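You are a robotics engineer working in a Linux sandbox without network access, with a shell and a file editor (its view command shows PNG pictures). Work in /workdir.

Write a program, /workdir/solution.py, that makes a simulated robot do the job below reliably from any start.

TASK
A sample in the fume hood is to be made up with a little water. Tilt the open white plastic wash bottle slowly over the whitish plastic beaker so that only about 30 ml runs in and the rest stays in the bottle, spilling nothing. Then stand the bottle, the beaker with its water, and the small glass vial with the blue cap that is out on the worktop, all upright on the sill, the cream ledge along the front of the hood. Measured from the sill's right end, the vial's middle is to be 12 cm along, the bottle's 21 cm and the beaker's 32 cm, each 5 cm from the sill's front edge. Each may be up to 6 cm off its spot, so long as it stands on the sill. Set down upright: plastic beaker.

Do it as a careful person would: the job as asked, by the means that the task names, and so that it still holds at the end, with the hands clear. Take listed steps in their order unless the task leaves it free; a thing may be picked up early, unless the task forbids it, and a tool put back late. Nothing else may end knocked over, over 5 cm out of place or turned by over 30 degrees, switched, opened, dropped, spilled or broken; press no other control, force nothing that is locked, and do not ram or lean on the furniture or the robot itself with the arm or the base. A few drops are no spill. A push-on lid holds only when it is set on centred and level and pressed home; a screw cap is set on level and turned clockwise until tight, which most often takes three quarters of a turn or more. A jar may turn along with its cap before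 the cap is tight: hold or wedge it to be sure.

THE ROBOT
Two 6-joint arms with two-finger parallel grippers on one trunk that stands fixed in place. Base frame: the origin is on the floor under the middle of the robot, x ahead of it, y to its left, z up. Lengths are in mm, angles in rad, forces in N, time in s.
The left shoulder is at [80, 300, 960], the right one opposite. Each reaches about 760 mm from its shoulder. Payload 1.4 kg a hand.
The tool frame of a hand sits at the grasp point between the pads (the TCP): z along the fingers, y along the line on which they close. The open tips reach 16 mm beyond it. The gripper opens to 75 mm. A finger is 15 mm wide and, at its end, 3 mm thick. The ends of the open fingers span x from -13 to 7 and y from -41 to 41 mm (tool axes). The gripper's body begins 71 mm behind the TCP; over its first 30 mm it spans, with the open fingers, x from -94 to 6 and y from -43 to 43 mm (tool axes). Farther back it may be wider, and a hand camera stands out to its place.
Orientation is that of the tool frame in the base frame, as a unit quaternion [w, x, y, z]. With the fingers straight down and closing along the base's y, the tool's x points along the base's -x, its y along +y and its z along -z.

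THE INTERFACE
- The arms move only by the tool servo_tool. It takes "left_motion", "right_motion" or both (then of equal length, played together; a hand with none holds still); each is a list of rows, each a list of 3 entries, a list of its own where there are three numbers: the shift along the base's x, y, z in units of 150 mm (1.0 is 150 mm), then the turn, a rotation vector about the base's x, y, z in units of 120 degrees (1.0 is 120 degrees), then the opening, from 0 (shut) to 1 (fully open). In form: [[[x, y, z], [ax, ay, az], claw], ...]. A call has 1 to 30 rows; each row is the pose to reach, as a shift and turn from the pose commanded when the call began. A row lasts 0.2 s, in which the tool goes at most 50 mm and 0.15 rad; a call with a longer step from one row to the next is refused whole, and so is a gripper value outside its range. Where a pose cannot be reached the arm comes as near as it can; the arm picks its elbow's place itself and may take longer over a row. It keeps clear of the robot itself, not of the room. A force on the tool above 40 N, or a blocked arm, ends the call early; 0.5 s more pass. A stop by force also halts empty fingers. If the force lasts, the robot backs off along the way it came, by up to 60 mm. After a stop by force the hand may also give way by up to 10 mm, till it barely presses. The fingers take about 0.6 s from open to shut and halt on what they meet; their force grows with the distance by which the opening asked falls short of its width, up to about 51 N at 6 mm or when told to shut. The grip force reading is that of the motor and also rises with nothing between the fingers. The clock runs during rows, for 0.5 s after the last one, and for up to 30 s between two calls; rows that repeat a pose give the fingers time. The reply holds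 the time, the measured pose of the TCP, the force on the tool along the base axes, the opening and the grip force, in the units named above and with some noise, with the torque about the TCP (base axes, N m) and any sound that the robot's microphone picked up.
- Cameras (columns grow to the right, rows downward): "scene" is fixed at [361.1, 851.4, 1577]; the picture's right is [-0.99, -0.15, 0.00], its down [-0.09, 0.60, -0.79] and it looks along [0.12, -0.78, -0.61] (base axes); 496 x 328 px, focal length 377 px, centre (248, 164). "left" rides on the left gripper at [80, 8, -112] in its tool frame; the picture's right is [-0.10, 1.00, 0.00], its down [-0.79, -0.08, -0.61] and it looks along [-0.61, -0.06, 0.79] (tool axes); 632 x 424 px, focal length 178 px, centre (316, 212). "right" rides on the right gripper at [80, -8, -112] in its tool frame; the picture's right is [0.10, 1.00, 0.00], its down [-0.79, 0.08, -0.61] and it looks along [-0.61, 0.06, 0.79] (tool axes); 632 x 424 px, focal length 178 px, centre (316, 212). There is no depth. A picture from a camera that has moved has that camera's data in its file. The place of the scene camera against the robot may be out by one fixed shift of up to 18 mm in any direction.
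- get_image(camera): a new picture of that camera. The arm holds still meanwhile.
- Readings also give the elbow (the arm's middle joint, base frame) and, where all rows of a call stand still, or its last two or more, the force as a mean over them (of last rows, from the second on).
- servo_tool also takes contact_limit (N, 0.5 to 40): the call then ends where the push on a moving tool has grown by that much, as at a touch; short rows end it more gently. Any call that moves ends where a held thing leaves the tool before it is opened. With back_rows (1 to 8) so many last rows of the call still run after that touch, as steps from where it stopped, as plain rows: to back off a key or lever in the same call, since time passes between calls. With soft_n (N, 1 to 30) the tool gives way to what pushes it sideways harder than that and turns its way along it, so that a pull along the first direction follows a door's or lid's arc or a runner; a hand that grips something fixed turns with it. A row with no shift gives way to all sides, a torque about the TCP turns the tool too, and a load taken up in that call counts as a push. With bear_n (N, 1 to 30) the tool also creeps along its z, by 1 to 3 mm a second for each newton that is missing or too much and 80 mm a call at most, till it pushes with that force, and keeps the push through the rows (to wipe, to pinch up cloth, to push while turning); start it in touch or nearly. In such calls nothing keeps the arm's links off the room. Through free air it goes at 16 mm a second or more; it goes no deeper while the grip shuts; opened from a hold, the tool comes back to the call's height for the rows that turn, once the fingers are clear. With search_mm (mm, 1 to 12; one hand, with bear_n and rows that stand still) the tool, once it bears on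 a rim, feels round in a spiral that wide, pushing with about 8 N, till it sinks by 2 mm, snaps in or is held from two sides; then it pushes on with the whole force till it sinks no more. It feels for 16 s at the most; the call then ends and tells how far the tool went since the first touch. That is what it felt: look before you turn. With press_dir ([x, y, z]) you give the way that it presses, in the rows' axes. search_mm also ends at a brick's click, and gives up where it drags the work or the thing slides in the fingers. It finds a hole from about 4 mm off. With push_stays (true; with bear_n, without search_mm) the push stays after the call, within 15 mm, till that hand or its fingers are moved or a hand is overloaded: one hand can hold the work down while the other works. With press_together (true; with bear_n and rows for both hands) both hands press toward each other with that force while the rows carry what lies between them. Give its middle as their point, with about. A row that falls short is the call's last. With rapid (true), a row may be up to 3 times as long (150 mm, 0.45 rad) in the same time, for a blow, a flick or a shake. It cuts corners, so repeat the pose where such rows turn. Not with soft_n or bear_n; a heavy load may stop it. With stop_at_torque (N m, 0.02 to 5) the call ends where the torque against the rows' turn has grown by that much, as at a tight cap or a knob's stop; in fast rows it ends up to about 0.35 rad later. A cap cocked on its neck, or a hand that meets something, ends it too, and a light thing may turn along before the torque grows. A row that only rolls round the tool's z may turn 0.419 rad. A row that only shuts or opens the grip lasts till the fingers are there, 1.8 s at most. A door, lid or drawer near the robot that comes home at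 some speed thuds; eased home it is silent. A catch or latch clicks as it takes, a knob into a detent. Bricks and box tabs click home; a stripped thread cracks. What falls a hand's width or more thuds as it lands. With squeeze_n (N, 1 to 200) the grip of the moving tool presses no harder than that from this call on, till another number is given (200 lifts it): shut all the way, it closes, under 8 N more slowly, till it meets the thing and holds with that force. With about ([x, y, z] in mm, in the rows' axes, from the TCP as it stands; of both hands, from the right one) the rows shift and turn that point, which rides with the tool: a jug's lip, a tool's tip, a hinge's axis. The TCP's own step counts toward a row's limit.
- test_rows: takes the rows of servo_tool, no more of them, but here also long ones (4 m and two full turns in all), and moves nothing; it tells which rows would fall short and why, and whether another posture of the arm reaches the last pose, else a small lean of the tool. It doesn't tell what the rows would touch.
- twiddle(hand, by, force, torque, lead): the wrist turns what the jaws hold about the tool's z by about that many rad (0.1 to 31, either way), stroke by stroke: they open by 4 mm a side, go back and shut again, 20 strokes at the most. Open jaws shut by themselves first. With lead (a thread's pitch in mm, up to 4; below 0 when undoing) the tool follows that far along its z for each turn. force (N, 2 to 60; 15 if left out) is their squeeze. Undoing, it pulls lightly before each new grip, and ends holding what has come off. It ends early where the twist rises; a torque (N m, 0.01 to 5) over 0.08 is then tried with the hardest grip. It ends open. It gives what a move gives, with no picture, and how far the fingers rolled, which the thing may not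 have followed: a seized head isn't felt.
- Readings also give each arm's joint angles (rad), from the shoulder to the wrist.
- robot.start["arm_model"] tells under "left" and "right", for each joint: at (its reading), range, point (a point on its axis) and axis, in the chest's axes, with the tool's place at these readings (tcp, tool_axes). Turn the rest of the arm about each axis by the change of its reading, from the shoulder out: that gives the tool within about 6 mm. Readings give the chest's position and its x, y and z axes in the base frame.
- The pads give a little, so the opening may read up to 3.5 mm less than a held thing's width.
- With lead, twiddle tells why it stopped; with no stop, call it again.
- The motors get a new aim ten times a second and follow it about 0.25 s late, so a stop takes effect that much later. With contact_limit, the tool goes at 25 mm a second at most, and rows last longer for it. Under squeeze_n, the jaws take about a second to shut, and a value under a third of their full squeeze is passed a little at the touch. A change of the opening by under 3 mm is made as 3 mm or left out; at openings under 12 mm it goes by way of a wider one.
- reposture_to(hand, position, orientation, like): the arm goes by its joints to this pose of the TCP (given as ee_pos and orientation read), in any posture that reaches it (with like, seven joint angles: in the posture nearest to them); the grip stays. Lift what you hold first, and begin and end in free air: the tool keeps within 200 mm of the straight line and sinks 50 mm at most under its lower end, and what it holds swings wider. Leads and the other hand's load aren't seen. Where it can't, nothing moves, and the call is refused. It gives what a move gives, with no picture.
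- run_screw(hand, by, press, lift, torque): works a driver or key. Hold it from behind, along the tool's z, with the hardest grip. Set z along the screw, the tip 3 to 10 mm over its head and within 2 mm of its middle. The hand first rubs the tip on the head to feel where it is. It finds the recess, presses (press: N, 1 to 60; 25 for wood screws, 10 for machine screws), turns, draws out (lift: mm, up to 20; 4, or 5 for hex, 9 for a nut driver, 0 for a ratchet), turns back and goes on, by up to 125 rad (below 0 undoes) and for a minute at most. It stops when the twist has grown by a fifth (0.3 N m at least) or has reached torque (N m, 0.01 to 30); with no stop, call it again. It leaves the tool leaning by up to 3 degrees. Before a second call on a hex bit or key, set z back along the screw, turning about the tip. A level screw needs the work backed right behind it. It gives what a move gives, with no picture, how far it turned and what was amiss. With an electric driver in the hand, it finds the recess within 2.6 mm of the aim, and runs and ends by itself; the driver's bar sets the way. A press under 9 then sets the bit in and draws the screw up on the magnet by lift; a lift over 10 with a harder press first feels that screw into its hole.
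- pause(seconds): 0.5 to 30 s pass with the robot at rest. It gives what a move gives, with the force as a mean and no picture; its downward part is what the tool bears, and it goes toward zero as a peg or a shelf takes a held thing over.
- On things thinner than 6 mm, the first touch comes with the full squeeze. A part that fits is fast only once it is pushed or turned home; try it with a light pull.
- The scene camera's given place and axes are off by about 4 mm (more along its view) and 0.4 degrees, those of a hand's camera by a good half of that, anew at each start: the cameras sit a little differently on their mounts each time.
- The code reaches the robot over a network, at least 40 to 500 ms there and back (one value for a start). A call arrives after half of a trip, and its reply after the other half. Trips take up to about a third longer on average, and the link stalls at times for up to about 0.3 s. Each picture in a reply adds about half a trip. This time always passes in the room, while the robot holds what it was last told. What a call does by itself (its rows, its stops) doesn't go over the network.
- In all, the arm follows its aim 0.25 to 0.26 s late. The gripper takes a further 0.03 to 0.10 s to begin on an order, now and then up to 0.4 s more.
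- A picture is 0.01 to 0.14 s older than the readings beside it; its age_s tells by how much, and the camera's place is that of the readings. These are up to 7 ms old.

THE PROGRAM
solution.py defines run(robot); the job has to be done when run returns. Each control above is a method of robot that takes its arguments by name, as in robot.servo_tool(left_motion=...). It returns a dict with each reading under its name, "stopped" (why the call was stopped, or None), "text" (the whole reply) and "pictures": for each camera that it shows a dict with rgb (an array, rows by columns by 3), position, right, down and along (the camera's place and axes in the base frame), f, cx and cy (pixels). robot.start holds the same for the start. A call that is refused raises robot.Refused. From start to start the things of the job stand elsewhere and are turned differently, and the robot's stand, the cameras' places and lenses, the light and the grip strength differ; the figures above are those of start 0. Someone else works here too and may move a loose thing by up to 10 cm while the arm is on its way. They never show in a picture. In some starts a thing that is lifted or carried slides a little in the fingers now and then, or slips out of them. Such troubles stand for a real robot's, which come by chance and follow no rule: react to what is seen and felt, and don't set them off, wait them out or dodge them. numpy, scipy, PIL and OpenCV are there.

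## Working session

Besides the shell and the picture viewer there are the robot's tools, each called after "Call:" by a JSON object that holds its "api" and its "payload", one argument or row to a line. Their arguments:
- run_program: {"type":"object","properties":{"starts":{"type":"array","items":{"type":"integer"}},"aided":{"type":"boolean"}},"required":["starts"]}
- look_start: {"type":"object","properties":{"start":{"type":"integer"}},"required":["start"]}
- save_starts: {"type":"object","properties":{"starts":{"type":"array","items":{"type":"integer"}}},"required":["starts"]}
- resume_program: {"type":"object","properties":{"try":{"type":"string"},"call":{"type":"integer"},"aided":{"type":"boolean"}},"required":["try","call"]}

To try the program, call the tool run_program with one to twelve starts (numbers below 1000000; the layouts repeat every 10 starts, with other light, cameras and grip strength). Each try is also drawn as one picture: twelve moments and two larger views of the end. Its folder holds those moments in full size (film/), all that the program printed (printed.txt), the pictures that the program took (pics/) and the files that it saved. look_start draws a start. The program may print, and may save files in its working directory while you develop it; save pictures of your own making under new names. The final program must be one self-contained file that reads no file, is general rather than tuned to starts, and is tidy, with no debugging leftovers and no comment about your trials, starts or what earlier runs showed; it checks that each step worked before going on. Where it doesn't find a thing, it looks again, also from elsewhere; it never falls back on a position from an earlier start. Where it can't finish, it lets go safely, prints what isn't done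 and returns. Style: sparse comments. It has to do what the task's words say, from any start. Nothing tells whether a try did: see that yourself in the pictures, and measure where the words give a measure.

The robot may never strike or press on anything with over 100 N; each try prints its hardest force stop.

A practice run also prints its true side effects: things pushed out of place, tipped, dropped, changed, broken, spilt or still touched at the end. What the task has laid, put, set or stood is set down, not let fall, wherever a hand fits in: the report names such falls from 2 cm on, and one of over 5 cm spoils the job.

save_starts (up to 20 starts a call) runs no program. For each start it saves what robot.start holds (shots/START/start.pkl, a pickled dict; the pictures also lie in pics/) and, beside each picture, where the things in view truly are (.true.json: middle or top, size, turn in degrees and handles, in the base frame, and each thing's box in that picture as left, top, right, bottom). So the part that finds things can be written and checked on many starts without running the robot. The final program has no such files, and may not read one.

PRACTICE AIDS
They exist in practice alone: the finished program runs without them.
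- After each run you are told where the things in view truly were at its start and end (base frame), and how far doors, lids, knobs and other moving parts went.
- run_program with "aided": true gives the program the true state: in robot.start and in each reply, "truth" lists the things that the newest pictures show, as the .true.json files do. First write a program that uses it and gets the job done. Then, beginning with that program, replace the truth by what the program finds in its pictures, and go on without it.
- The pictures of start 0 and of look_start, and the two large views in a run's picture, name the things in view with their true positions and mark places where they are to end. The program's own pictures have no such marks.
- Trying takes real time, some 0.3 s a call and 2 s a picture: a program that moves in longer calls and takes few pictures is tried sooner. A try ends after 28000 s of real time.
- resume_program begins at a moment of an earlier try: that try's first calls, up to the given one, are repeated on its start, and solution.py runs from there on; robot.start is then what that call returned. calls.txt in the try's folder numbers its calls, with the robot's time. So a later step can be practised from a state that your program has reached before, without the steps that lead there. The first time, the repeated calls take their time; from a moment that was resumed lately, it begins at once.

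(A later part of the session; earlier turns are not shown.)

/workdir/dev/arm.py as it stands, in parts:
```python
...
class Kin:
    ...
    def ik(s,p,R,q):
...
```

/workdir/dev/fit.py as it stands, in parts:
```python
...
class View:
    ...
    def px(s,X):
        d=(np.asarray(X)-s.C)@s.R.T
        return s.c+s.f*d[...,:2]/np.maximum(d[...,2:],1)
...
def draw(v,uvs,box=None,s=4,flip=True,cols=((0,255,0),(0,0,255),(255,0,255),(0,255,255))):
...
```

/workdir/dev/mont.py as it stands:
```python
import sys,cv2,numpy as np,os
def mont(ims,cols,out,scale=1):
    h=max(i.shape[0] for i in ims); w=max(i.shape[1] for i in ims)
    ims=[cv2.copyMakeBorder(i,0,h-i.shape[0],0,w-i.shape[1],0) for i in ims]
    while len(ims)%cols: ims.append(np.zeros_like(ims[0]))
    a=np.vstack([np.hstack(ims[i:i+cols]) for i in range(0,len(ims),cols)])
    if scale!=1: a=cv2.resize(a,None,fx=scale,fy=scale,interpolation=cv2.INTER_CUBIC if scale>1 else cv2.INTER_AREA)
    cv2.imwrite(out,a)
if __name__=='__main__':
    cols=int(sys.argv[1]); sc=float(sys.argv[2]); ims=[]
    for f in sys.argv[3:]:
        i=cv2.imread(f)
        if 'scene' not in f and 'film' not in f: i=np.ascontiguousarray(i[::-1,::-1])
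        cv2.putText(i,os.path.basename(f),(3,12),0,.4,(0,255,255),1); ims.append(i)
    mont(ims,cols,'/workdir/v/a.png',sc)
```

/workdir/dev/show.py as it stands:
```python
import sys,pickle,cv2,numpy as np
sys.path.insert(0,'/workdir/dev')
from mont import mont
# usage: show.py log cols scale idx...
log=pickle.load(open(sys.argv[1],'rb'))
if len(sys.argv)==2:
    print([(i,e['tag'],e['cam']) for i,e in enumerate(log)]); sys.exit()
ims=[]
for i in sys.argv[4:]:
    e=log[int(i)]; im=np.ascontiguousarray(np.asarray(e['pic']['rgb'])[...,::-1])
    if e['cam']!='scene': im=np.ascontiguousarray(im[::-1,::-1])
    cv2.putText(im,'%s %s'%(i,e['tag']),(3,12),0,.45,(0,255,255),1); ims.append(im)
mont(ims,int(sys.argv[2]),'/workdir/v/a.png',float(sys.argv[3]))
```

View /workdir/v/a.png

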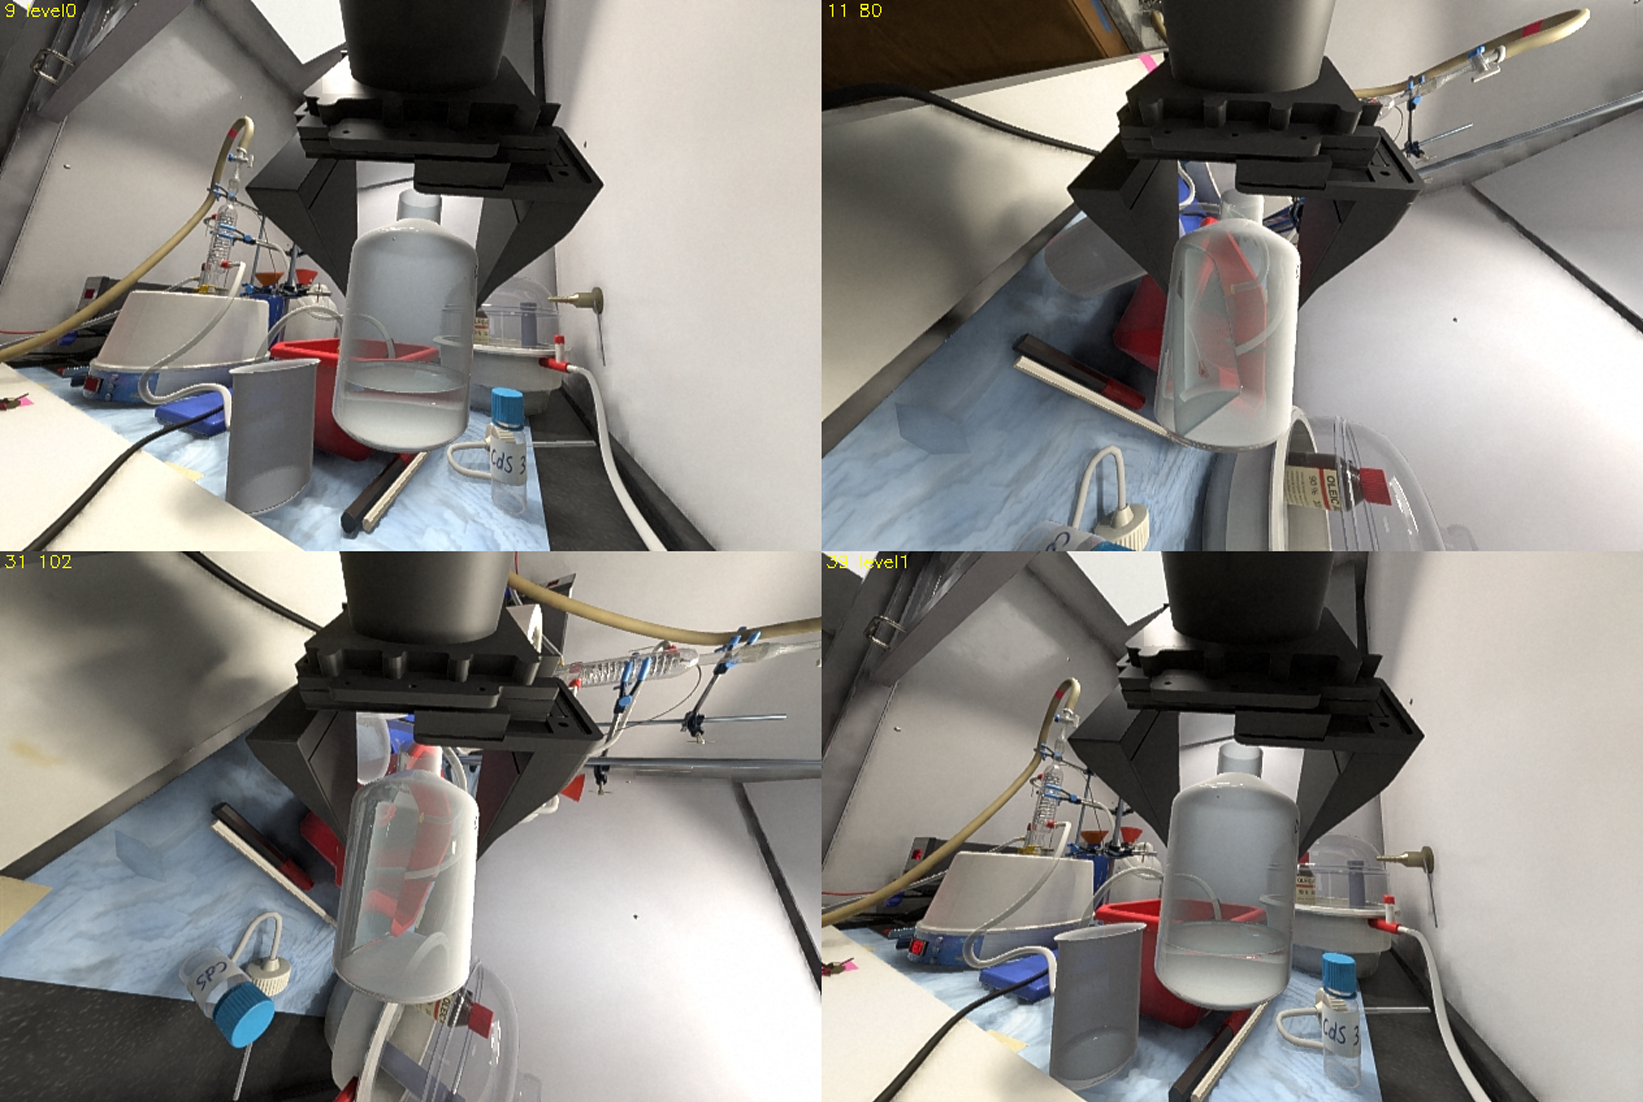

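```bash
cd /workdir; cat > dev/crop.py <<'EOF'
import sys,pickle,cv2,numpy as np
sys.path.insert(0,'/workdir/dev')
from mont import mont
# usage: crop.py cols scale x0,y0,x1,y1 (in flipped image) log:idx...
ims=[];cache={}
x0,y0,x1,y1=map(int,sys.argv[3].split(','));s=float(sys.argv[2])
for a in sys.argv[4:]:
    f,i=a.split(':'); 
    if f not in cache: cache[f]=pickle.load(open('/workdir/runs/%s/log.pkl'%f,'rb'))
    e=cache[f][int(i)]; im=np.ascontiguousarray(np.asarray(e['pic']['rgb'])[...,::-1])
    if e['cam']!='scene': im=np.ascontiguousarray(im[::-1,::-1])
    im=cv2.resize(im[y0:y1,x0:x1],None,fx=s,fy=s,interpolation=cv2.INTER_CUBIC)
    cv2.putText(im,'%s %s'%(a,e['tag']),(3,12),0,.45,(0,255,255),1); ims.append(im)
mont(ims,int(sys.argv[1]),'/workdir/v/a.png')
EOF
python3 dev/crop.py 2 3.6 160,240,390,410 006_start0:9 006_start0:39 006_start3:9 006_start3:39
```

```text
(no output)
```

View /workdir/v/a.png

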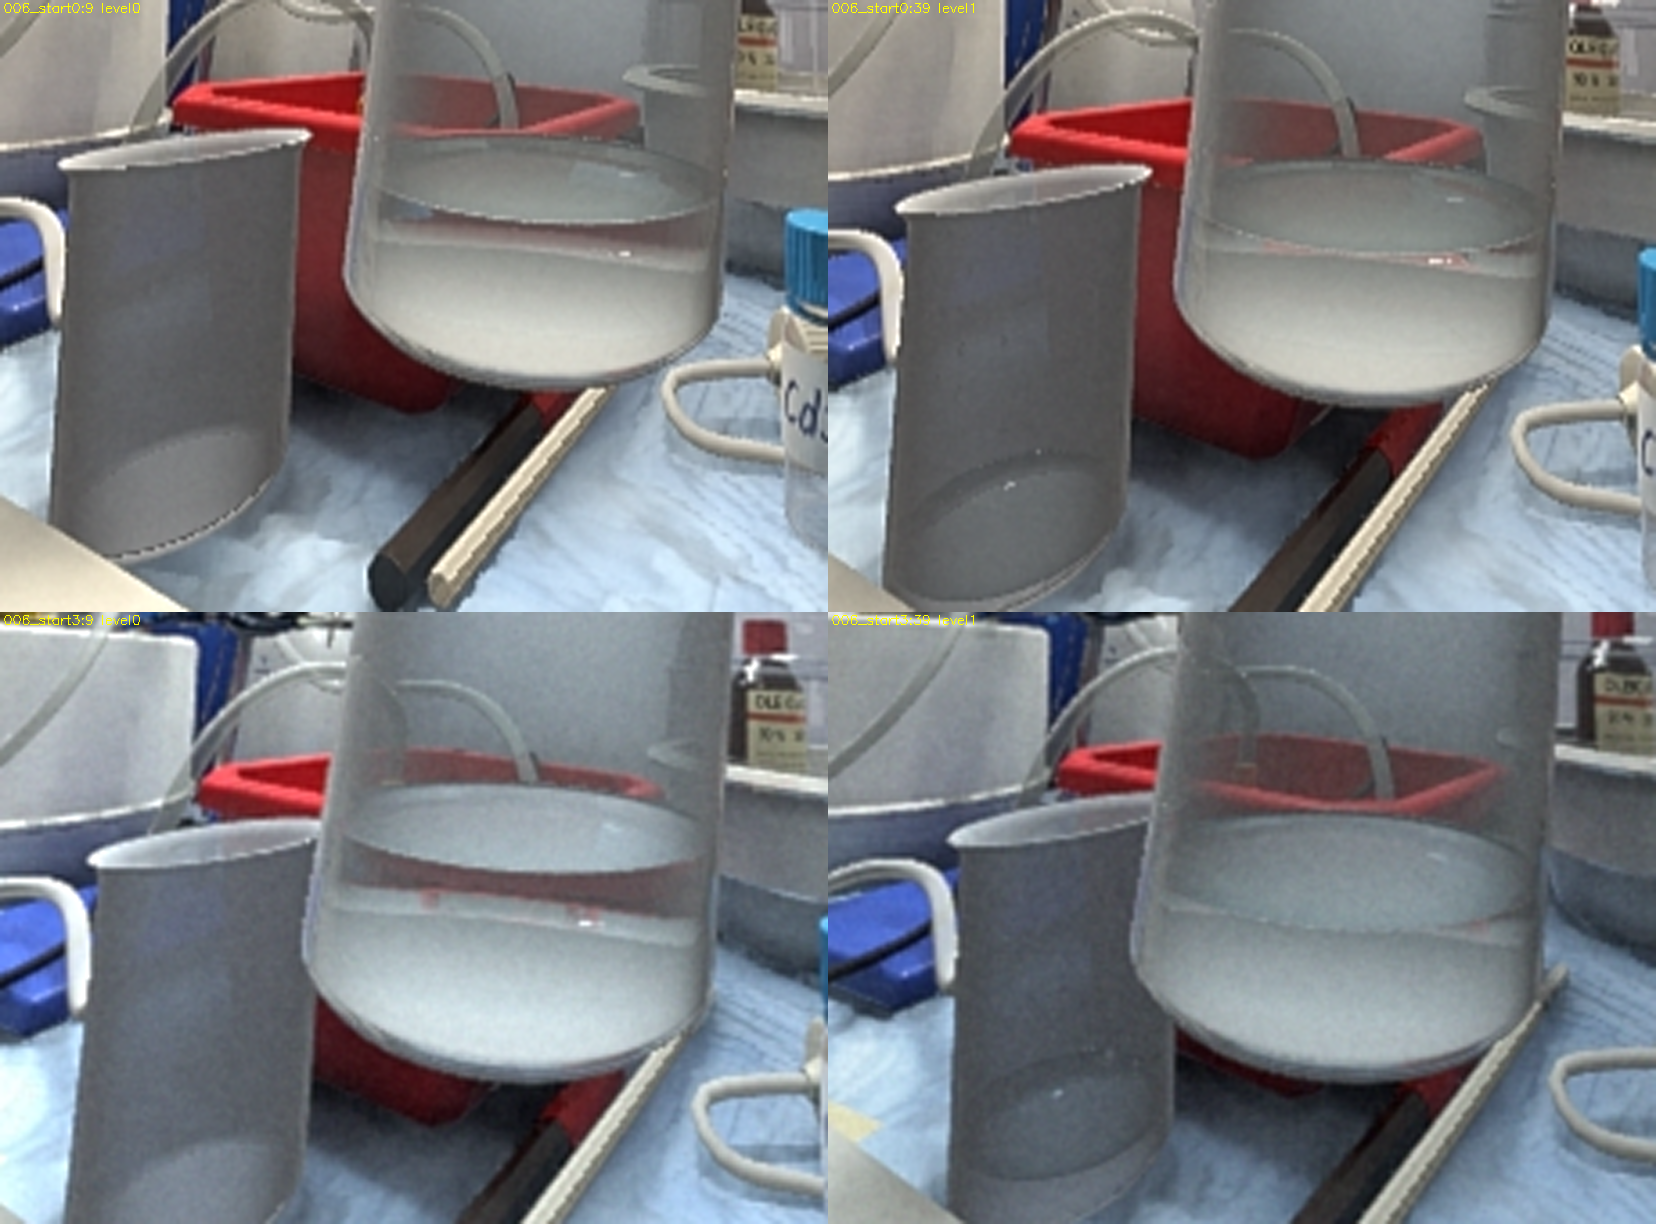

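```bash
cd /workdir; ls runs/006_start3/film; python3 - <<'EOF'
import cv2,glob
for f in sorted(glob.glob('/workdir/runs/006_start3/film/*'))[:20]: print(f,cv2.imread(f).shape)
EOF
python3 dev/show.py runs/006_start3/log.pkl 2 1.3 34 33 18 12
```

```text
00_0s.png
01_13s.png
02_35s.png
03_49s.png
04_60s.png
05_73s.png
06_92s.png
07_100s.png
08_112s.png
09_124s.png
10_149s.png
11_162s.png
/workdir/runs/006_start3/film/00_0s.png (400, 640, 3)
/workdir/runs/006_start3/film/01_13s.png (400, 640, 3)
/workdir/runs/006_start3/film/02_35s.png (400, 640, 3)
/workdir/runs/006_start3/film/03_49s.png (400, 640, 3)
/workdir/runs/006_start3/film/04_60s.png (400, 640, 3)
/workdir/runs/006_start3/film/05_73s.png (400, 640, 3)
/workdir/runs/006_start3/film/06_92s.png (400, 640, 3)
/workdir/runs/006_start3/film/07_100s.png (400, 640, 3)
/workdir/runs/006_start3/film/08_112s.png (400, 640, 3)
/workdir/runs/006_start3/film/09_124s.png (400, 640, 3)
/workdir/runs/006_start3/film/10_149s.png (400, 640, 3)
/workdir/runs/006_start3/film/11_162s.png (400, 640, 3)
```

View /workdir/v/a.png

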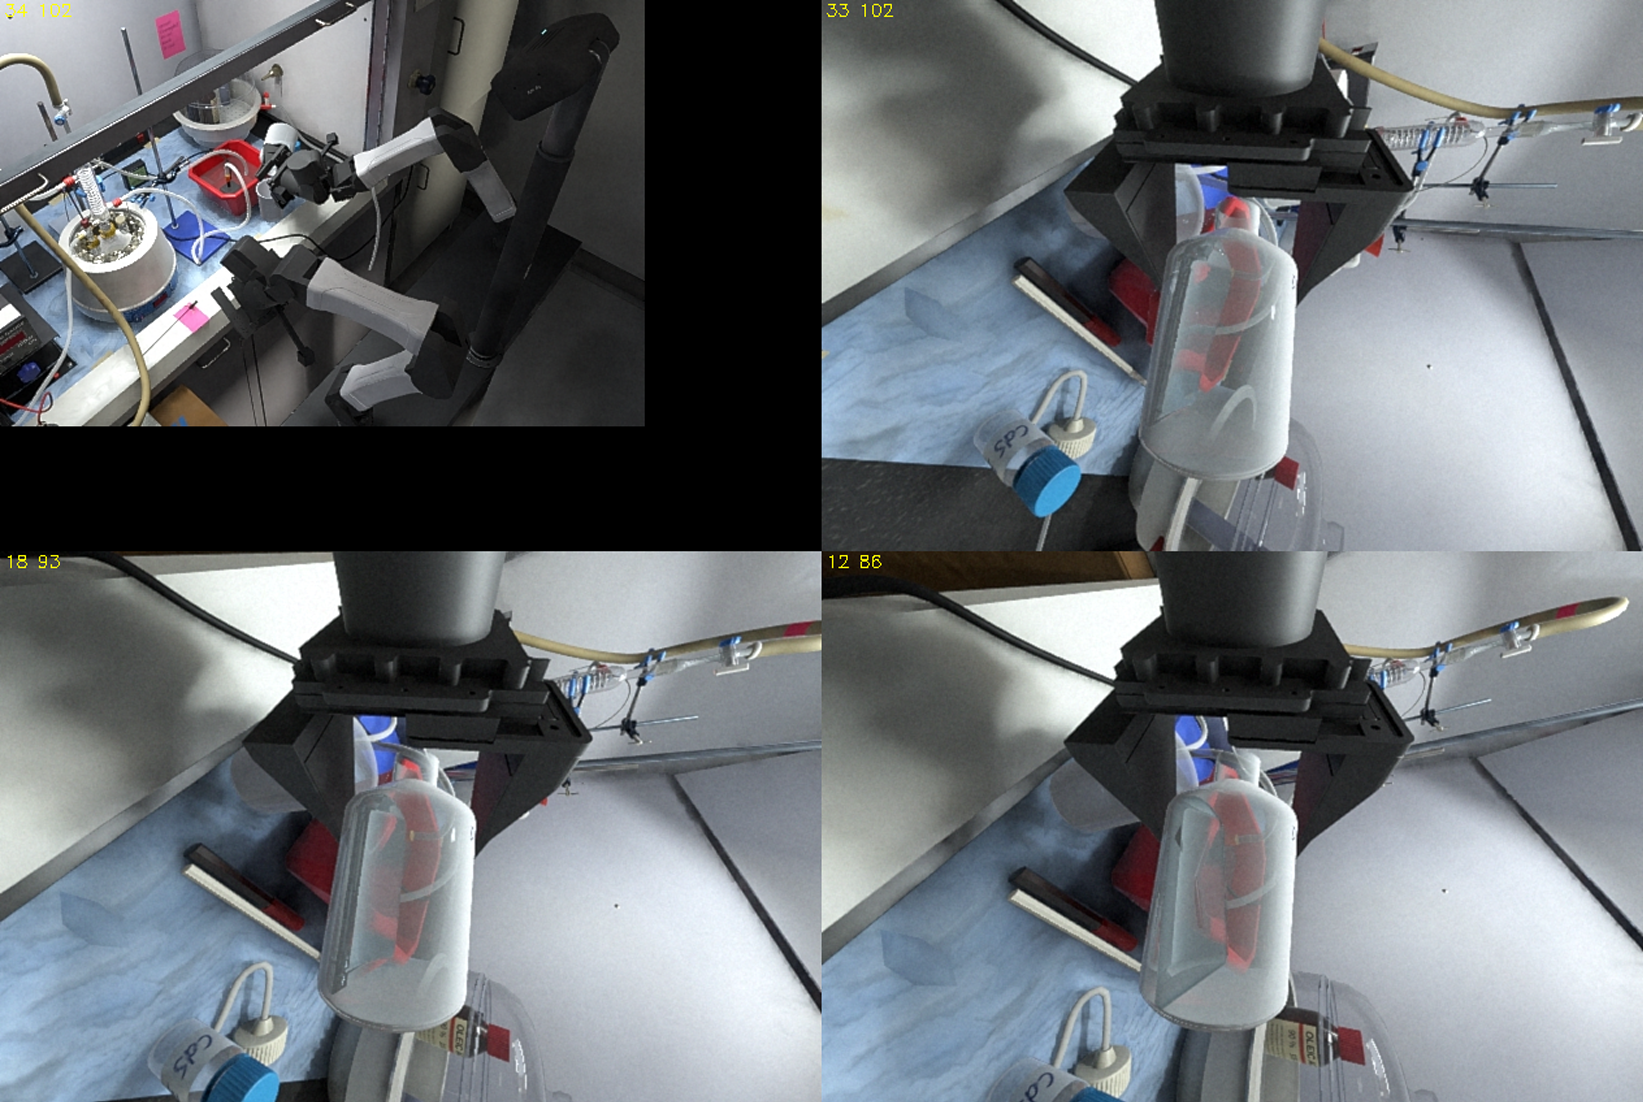

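```bash
cd /workdir; python3 - <<'EOF'
import cv2,glob,pickle,numpy as np,sys
sys.path.insert(0,'dev')
from mont import mont
a=cv2.imread('runs/006_start3/film/08_112s.png'); b=cv2.imread('runs/006_start0/film/'+sorted(__import__('os').listdir('runs/006_start0/film'))[7])
l=pickle.load(open('runs/006_start3/log.pkl','rb')); s=np.asarray(l[34]['pic']['rgb'])[...,::-1]
l0=pickle.load(open('runs/006_start0/log.pkl','rb')); s0=np.asarray(l0[34]['pic']['rgb'])[...,::-1]
z=lambda i,b,k: cv2.resize(np.ascontiguousarray(i[b[1]:b[3],b[0]:b[2]]),None,fx=k,fy=k,interpolation=cv2.INTER_CUBIC)
mont([a,b,z(s,(180,85,290,185),5),z(s0,(150,80,280,180),5)],2,'v/a.png')
EOF
```

```text
(no output)
```

View /workdir/v/a.png

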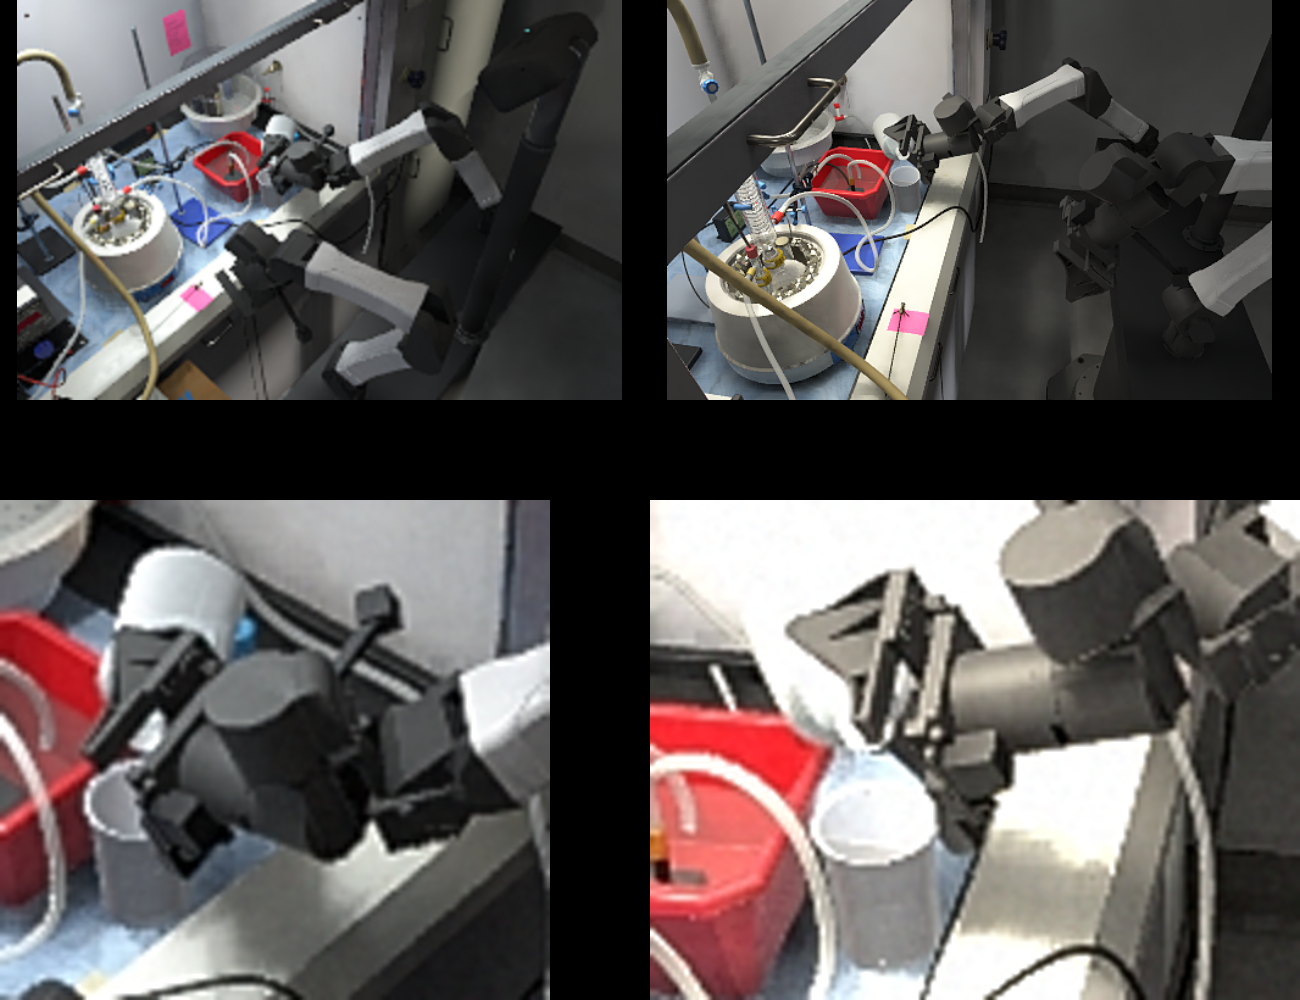

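```bash
cd /workdir; cat > dev/t6.py <<'EOF'
import sys,pickle; sys.path.insert(0,'/workdir/dev')
from arm import *
UP=np.array([0,0,1.])
st=pickle.load(open('/workdir/shots/0/start.pkl','rb'))
K=Kin(st,'right'); print(K.lo,K.hi)
q0=pickle.load(open('/workdir/runs/006_start0/log.pkl','rb'))[20]['q']
def hull():
    pts=[]
    for t in np.linspace(0,1,12):
        z=16-86*t; x0=-8-82*t; yo=39+23*min(1,t*1.1)
        for x in np.linspace(x0,6,8):
            for y in (36,yo): pts+= [(x,y,z),(x,-y,z)]
    for x in np.linspace(-94,6,8):
        for y in (-43,43):
            for z in (-71,-101): pts.append((x,y,z))
    return np.array(pts)
H=hull()
def pour(Lp,th,psi,az,gp,h):
    at=np.array([-np.cos(np.radians(gp)),0,-np.sin(np.radians(gp))]); lip=(127-h)*at
    psi,th,az=np.radians([psi,th,az]); e=np.cos(psi)*np.array([0,1,0])+np.sin(psi)*np.cross([0,1,0],at)
    d=np.array([np.cos(az),np.sin(az),0]); a=np.cos(th)*UP+np.sin(th)*d; E=-np.sin(th)*UP+np.cos(th)*d
    R=np.array([a,E,np.cross(a,E)]).T@np.array([at,e,np.cross(at,e)])
    return Lp-R@lip,R
def clear(p,R,rim):
    X=p+H@R.T-rim; r=np.hypot(X[:,0],X[:,1])
    return np.hypot(np.maximum(r-34,0),np.maximum(X[:,2]-4,0)).min()
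def stream(p,R,Lp):
    X=p+H@R.T-Lp; m=X[:,2]<-10
    return np.hypot(X[m,0],X[m,1]).min() if m.any() else 99
if __name__=='__main__':
  for gp,h in ((25,74),(20,78),(25,66)):
    print('gp',gp,h)
    for psi in (25,35,45,55):
        Lp=np.array([634,40,990+54.]); 
        print(psi,[(round(clear(*pour(Lp+[0,0,dz],100,psi,118,gp,h),np.array([634,40,990]))),) for dz in (0,10,20)],'stream',round(stream(*pour(Lp,100,psi,118,gp,h),Lp)))
  for B in ((634,40),(584,90),(534,40),(534,90),(634,90)):
    print(B)
    for psi in (25,35,45,55):
        row=[]
        for az in range(80,160,10):
            q=q0; worst=0; mg=9
            for th in (85,95,105,112):
                q,err=K.ik(*pour(np.array([*B,1055.]),th,psi,az,25,74),q); worst=max(worst,err); 
                m=np.minimum(q-K.lo,K.hi-q); 
                if m.min()<mg: mg=m.min(); j=m.argmin()
            row.append('%d:%s'%(az,'%.2f/%d'%(mg,j) if worst<1 else '--/%d'%j))
        print('  psi',psi,*row)
EOF
python3 dev/t6.py
```

```text
[-2.58309 -1.53589  0.03491 -1.53589  0.03491 -2.05949] [3.01942 2.05949 3.05433 1.53589 3.10669 2.05949]
gp 25 74
25 [(2,), (12,), (21,)] stream 19
35 [(9,), (19,), (29,)] stream 23
45 [(17,), (27,), (37,)] stream 27
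55 [(24,), (34,), (44,)] stream 31
gp 20 78
25 [(6,), (15,), (24,)] stream 21
35 [(13,), (22,), (32,)] stream 25
45 [(19,), (29,), (39,)] stream 29
55 [(26,), (35,), (45,)] stream 32
gp 25 66
25 [(3,), (12,), (21,)] stream 21
35 [(11,), (20,), (30,)] stream 26
45 [(19,), (28,), (38,)] stream 30
55 [(27,), (36,), (46,)] stream 33
(634, 40)
  psi 25 80:--/4 90:--/2 100:--/2 110:--/5 120:0.12/5 130:0.06/5 140:0.01/5 150:--/5
  psi 35 80:--/2 90:--/2 100:--/2 110:--/2 120:--/5 130:--/5 140:--/5 150:--/5
  psi 45 80:--/3 90:--/3 100:--/2 110:--/2 120:--/5 130:--/5 140:--/5 150:--/5
  psi 55 80:--/3 90:--/3 100:--/3 110:--/3 120:--/5 130:--/5 140:--/5 150:--/5
(584, 90)
  psi 25 80:--/4 90:--/2 100:--/2 110:--/2 120:0.17/5 130:0.09/5 140:0.04/5 150:--/5
  psi 35 80:--/3 90:--/2 100:--/2 110:--/2 120:--/2 130:0.14/5 140:0.04/5 150:--/5
  psi 45 80:--/3 90:--/3 100:--/3 110:--/2 120:--/2 130:--/5 140:--/5 150:--/5
  psi 55 80:--/3 90:--/3 100:--/3 110:--/3 120:--/3 130:--/5 140:--/5 150:--/5
(534, 40)
  psi 25 80:--/3 90:--/4 100:0.34/4 110:0.29/5 120:0.17/5 130:0.09/5 140:0.04/5 150:--/5
  psi 35 80:--/3 90:--/3 100:--/2 110:0.48/5 120:0.28/5 130:0.14/5 140:0.04/5 150:--/5
  psi 45 80:--/3 90:--/3 100:--/3 110:--/2 120:0.40/5 130:0.21/5 140:0.06/5 150:--/5
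  psi 55 80:--/3 90:--/3 100:--/3 110:--/3 120:--/3 130:--/3 140:0.10/5 150:--/5
(534, 90)
  psi 25 80:--/4 90:--/4 100:--/2 110:0.34/5 120:0.20/5 130:0.12/5 140:0.05/5 150:0.00/5
  psi 35 80:--/3 90:--/3 100:--/2 110:--/2 120:0.33/5 130:0.18/5 140:0.07/5 150:--/5
  psi 45 80:--/3 90:--/3 100:--/3 110:--/3 120:--/2 130:0.24/2 140:0.11/5 150:--/5
  psi 55 80:--/3 90:--/3 100:--/3 110:--/3 120:--/3 130:--/3 140:--/5 150:--/5
(634, 90)
  psi 25 80:--/5 90:--/2 100:--/2 110:--/5 120:--/5 130:--/5 140:0.02/5 150:--/5
  psi 35 80:--/2 90:--/2 100:--/2 110:--/2 120:--/5 130:--/5 140:--/5 150:--/5
  psi 45 80:--/3 90:--/3 100:--/2 110:--/2 120:--/5 130:--/5 140:--/5 150:--/5
  psi 55 80:--/3 90:--/3 100:--/3 110:--/3 120:--/5 130:--/5 140:--/5 150:--/5
```

```bash
cd /workdir; python3 - <<'EOF'
import json,glob,pickle,numpy as np
for s in range(20):
    T={}
    for f in glob.glob(f'shots/{s}/pics/*.true.json'):
        for t in json.load(open(f))['things']: T[t['name']]=t
    g=lambda n:(T[n].get('centre') or T[n].get('top'))[:2] if n in T else None
    st=pickle.load(open(f'shots/{s}/start.pkl','rb'))
    print(s,g('hood sill'),g('wash bottle'),g('plastic beaker'),T.get('plastic beaker',{}).get('tilt'),g('sample vial'),st['left_ee_pos'],st['right_ee_pos'],st['pictures']['right']['f'])
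EOF
cat runs/006_start3/calls.txt | head -5; grep -l . runs/006_start3/*.txt
```

```text
0 [564.0, 150.0] [648.0, -154.0] [637.0, 36.0] 7 [720.0, -140.0] [395.2, 298.6, 888.3] [306.3, -298.1, 884.4] 178.3
1 [564.0, 150.0] [652.0, -135.0] [637.0, 36.0] 7 [720.0, -140.0] [397.4, 300.9, 885.7] [306.3, -301.7, 884.6] 178.3
2 [464.0, 200.0] [548.0, -104.0] [537.0, 86.0] 7 [620.0, -90.0] [305.9, 298.4, 1033.2] [237.7, -461.2, 1034.2] 178.3
3 [464.0, 150.0] [548.0, -154.0] [537.0, 36.0] 7 [620.0, -140.0] [305.8, 302.5, 1032.3] [234.5, -460.6, 1034.0] 178.3
4 [514.0, 150.0] [598.0, -154.0] [587.0, 36.0] 7 [670.0, -140.0] [398.9, 302.9, 885.9] [300.2, -245.4, 884.4] 178.3
5 [464.0, 200.0] [548.0, -104.0] [537.0, 86.0] 7 [620.0, -90.0] [306.6, 302.8, 1033.2] [237.0, -463.1, 1034.4] 178.3
6 [464.0, 150.0] [548.0, -154.0] [537.0, 36.0] 7 [620.0, -140.0] [302.6, 300.9, 1033.9] [237.0, -462.2, 1034.4] 178.3
7 [514.0, 150.0] [598.0, -154.0] [587.0, 36.0] 7 [670.0, -140.0] [393.4, 302.1, 889.2] [299.7, -244.2, 884.7] 178.3
8 [464.0, 150.0] [548.0, -154.0] [537.0, 36.0] 7 [620.0, -140.0] [305.4, 300.4, 1033.3] [238.1, -461.1, 1034.2] 178.3
9 [514.0, 150.0] [598.0, -154.0] [587.0, 36.0] 7 [670.0, -140.0] [394.0, 299.9, 889.9] [299.3, -244.1, 884.2] 178.3
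10 [564.0, 150.0] [648.0, -154.0] [637.0, 36.0] 7 [720.0, -140.0] [394.6, 300.2, 888.7] [306.5, -300.0, 884.7] 178.3
11 [564.0, 150.0] [652.0, -135.0] [637.0, 36.0] 7 [720.0, -140.0] [397.4, 298.5, 885.1] [306.4, -301.8, 884.3] 178.3
12 [464.0, 200.0] [548.0, -104.0] [537.0, 86.0] 7 [620.0, -90.0] [305.8, 298.6, 1033.2] [236.6, -462.8, 1034.4] 178.3
13 [464.0, 150.0] [548.0, -154.0] [537.0, 36.0] 7 [620.0, -140.0] [306.0, 298.0, 1032.4] [235.0, -460.9, 1034.3] 178.3
14 [514.0, 150.0] [598.0, -154.0] [587.0, 36.0] 7 [670.0, -140.0] [398.1, 301.3, 885.0] [300.2, -245.2, 884.5] 178.3
15 [464.0, 200.0] [548.0, -104.0] [537.0, 86.0] 7 [620.0, -90.0] [306.5, 302.7, 1032.7] [237.9, -461.6, 1034.0] 178.3
16 [464.0, 150.0] [548.0, -154.0] [537.0, 36.0] 7 [620.0, -140.0] [302.7, 302.2, 1033.7] [236.9, -462.2, 1034.7] 178.3
17 [514.0, 150.0] [598.0, -154.0] [587.0, 36.0] 7 [670.0, -140.0] [393.6, 298.7, 891.4] [300.7, -246.0, 884.6] 178.3
18 [464.0, 150.0] [548.0, -154.0] [537.0, 36.0] 7 [620.0, -140.0] [305.6, 300.0, 1033.0] [237.4, -461.7, 1034.1] 178.3
19 [514.0, 150.0] [598.0, -154.0] [587.0, 36.0] 7 [670.0, -140.0] [394.4, 299.0, 890.8] [300.3, -244.9, 884.6] 178.3
1 3.1 s servo_tool
2 6.9 s servo_tool
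3 10.5 s servo_tool
4 12.8 s servo_tool
5 13.0 s get_image
runs/006_start3/calls.txt
runs/006_start3/printed.txt
```

```bash
cd /workdir; python3 dev/show.py runs/005_start1/log.pkl; python3 dev/show.py runs/005_start1/log.pkl 2 1.3 0 1 2 3 4 5
```

```text
[(0, 'far', 'right'), (1, 'far', 'left'), (2, 'far', 'scene'), (3, 'mid', 'right'), (4, 'mid', 'left'), (5, 'near', 'left'), (6, 'near', 'right'), (7, 'over', 'right')]
```

View /workdir/v/a.png

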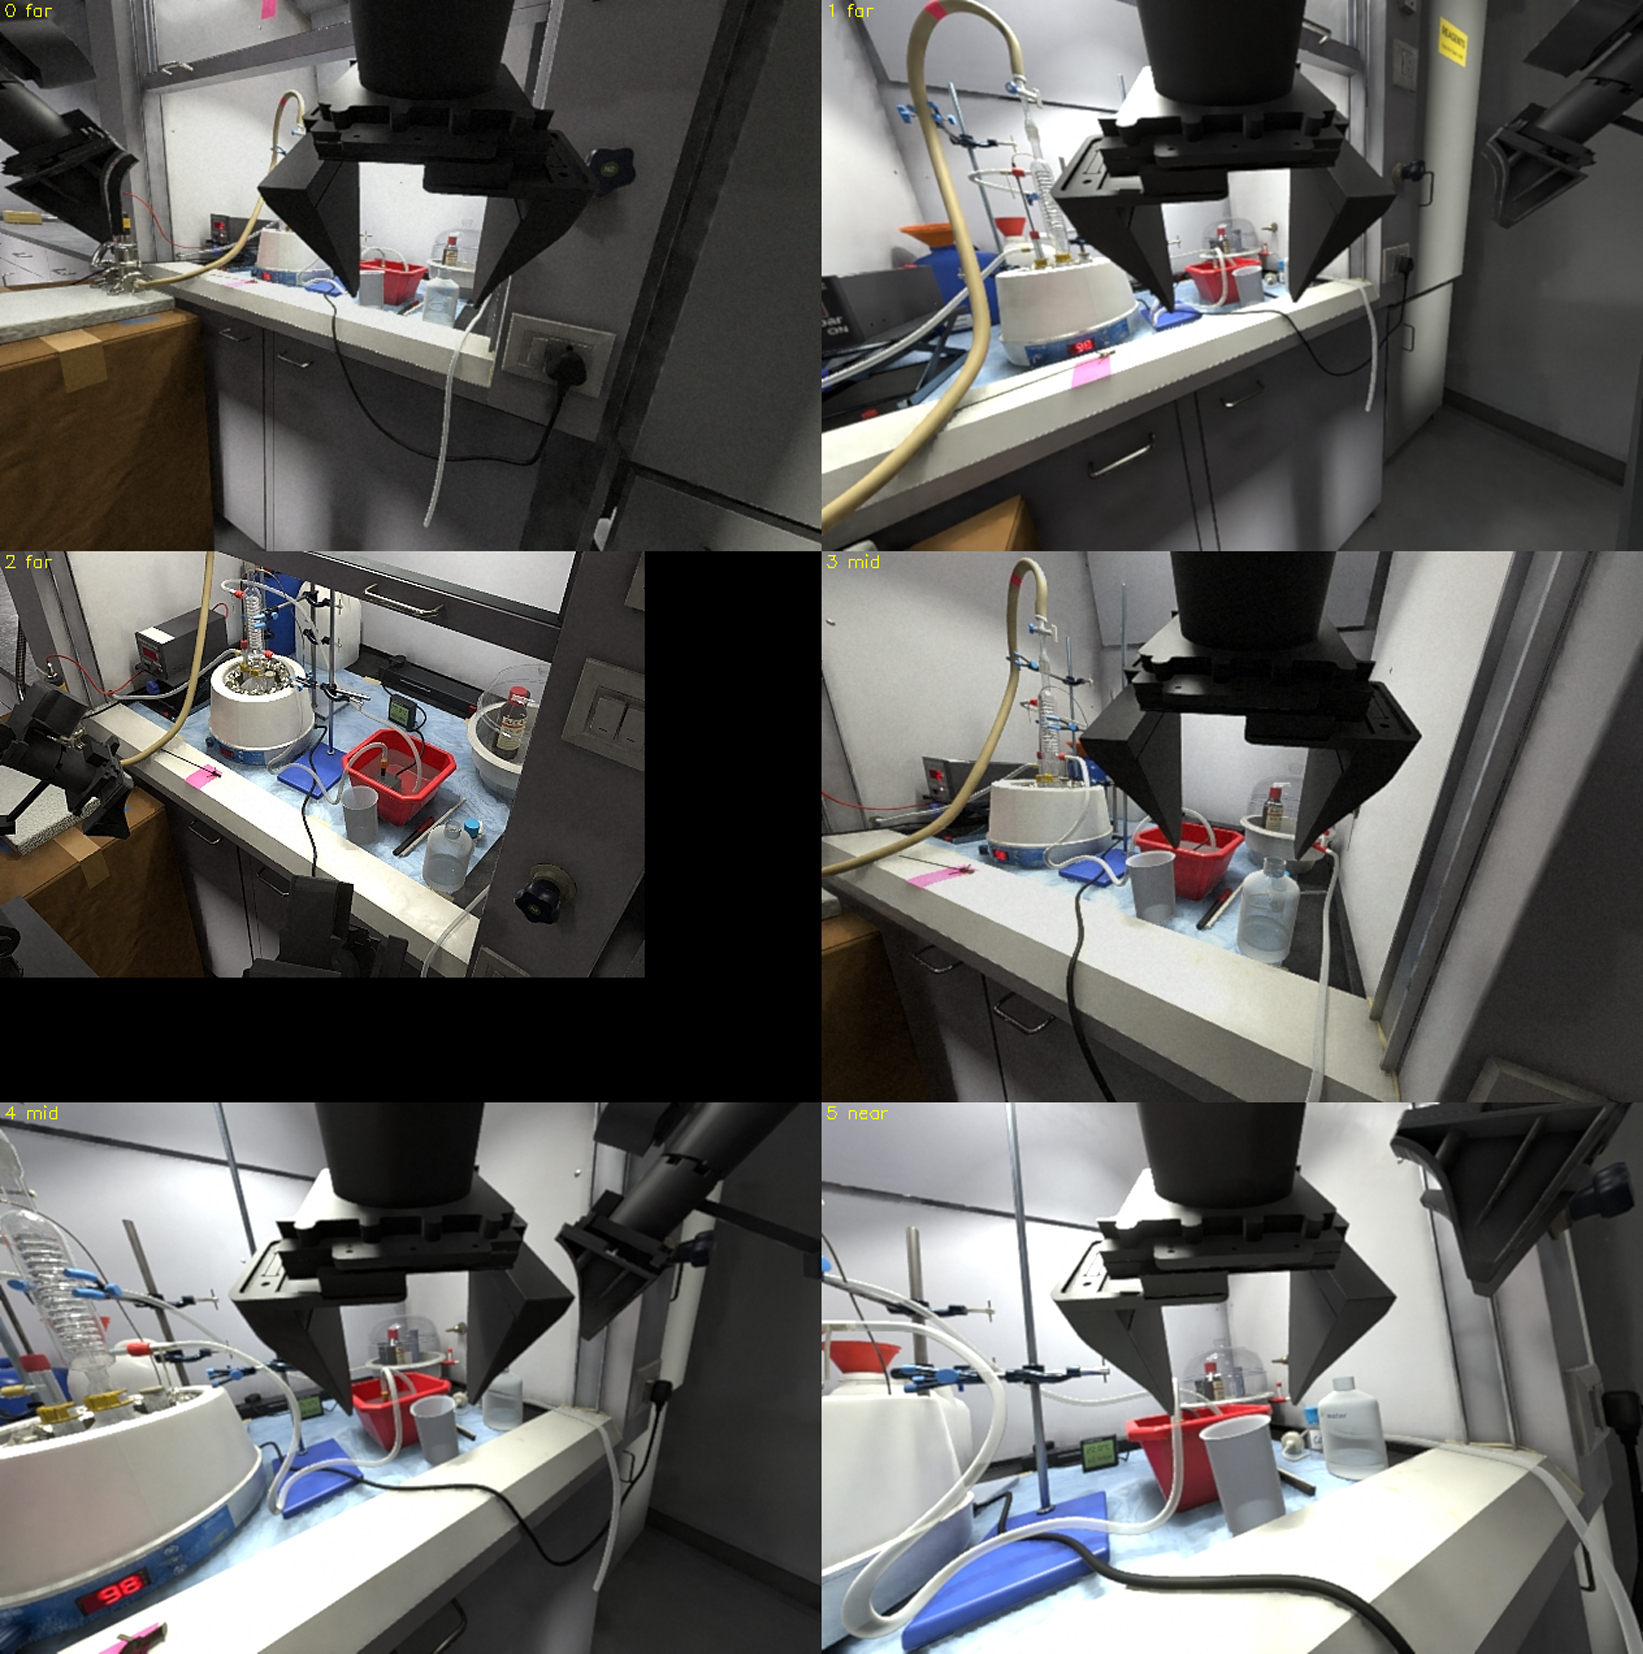

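```bash
cd /workdir
cat > dev/t7.py <<'EOF'
import sys,pickle,json,glob; sys.path.insert(0,'/workdir/dev')
from fit import *
from mont import mont
OFF={0:(0,0),1:(0,0),2:(-100,50),3:(-100,0),4:(-50,0),5:(-100,50),6:(-100,0),7:(-50,0),8:(-100,0),9:(-50,0)}
def origin(s): return np.array([505+OFF[s%10][0],-260+OFF[s%10][1],918.])
if __name__=='__main__':
  ims=[]
  for s in (1,2,4,7):
    v=View(pickle.load(open(f'/workdir/shots/{s}/start.pkl','rb'))['pictures']['scene']); o=origin(s)
    y=np.arange(0,600,25.)
    uv=[v.px(o+np.c_[x+0*y,y,z+0*y]) for x,z in ((91,0),(27,0),(0,-22),(0,-52))]
    ims.append(draw(v,uv,box=(0,0,496,328),s=1.6,flip=False))
  mont(ims,2,'/workdir/v/a.png')
EOF
python3 dev/t7.py
```

```text
(no output)
```

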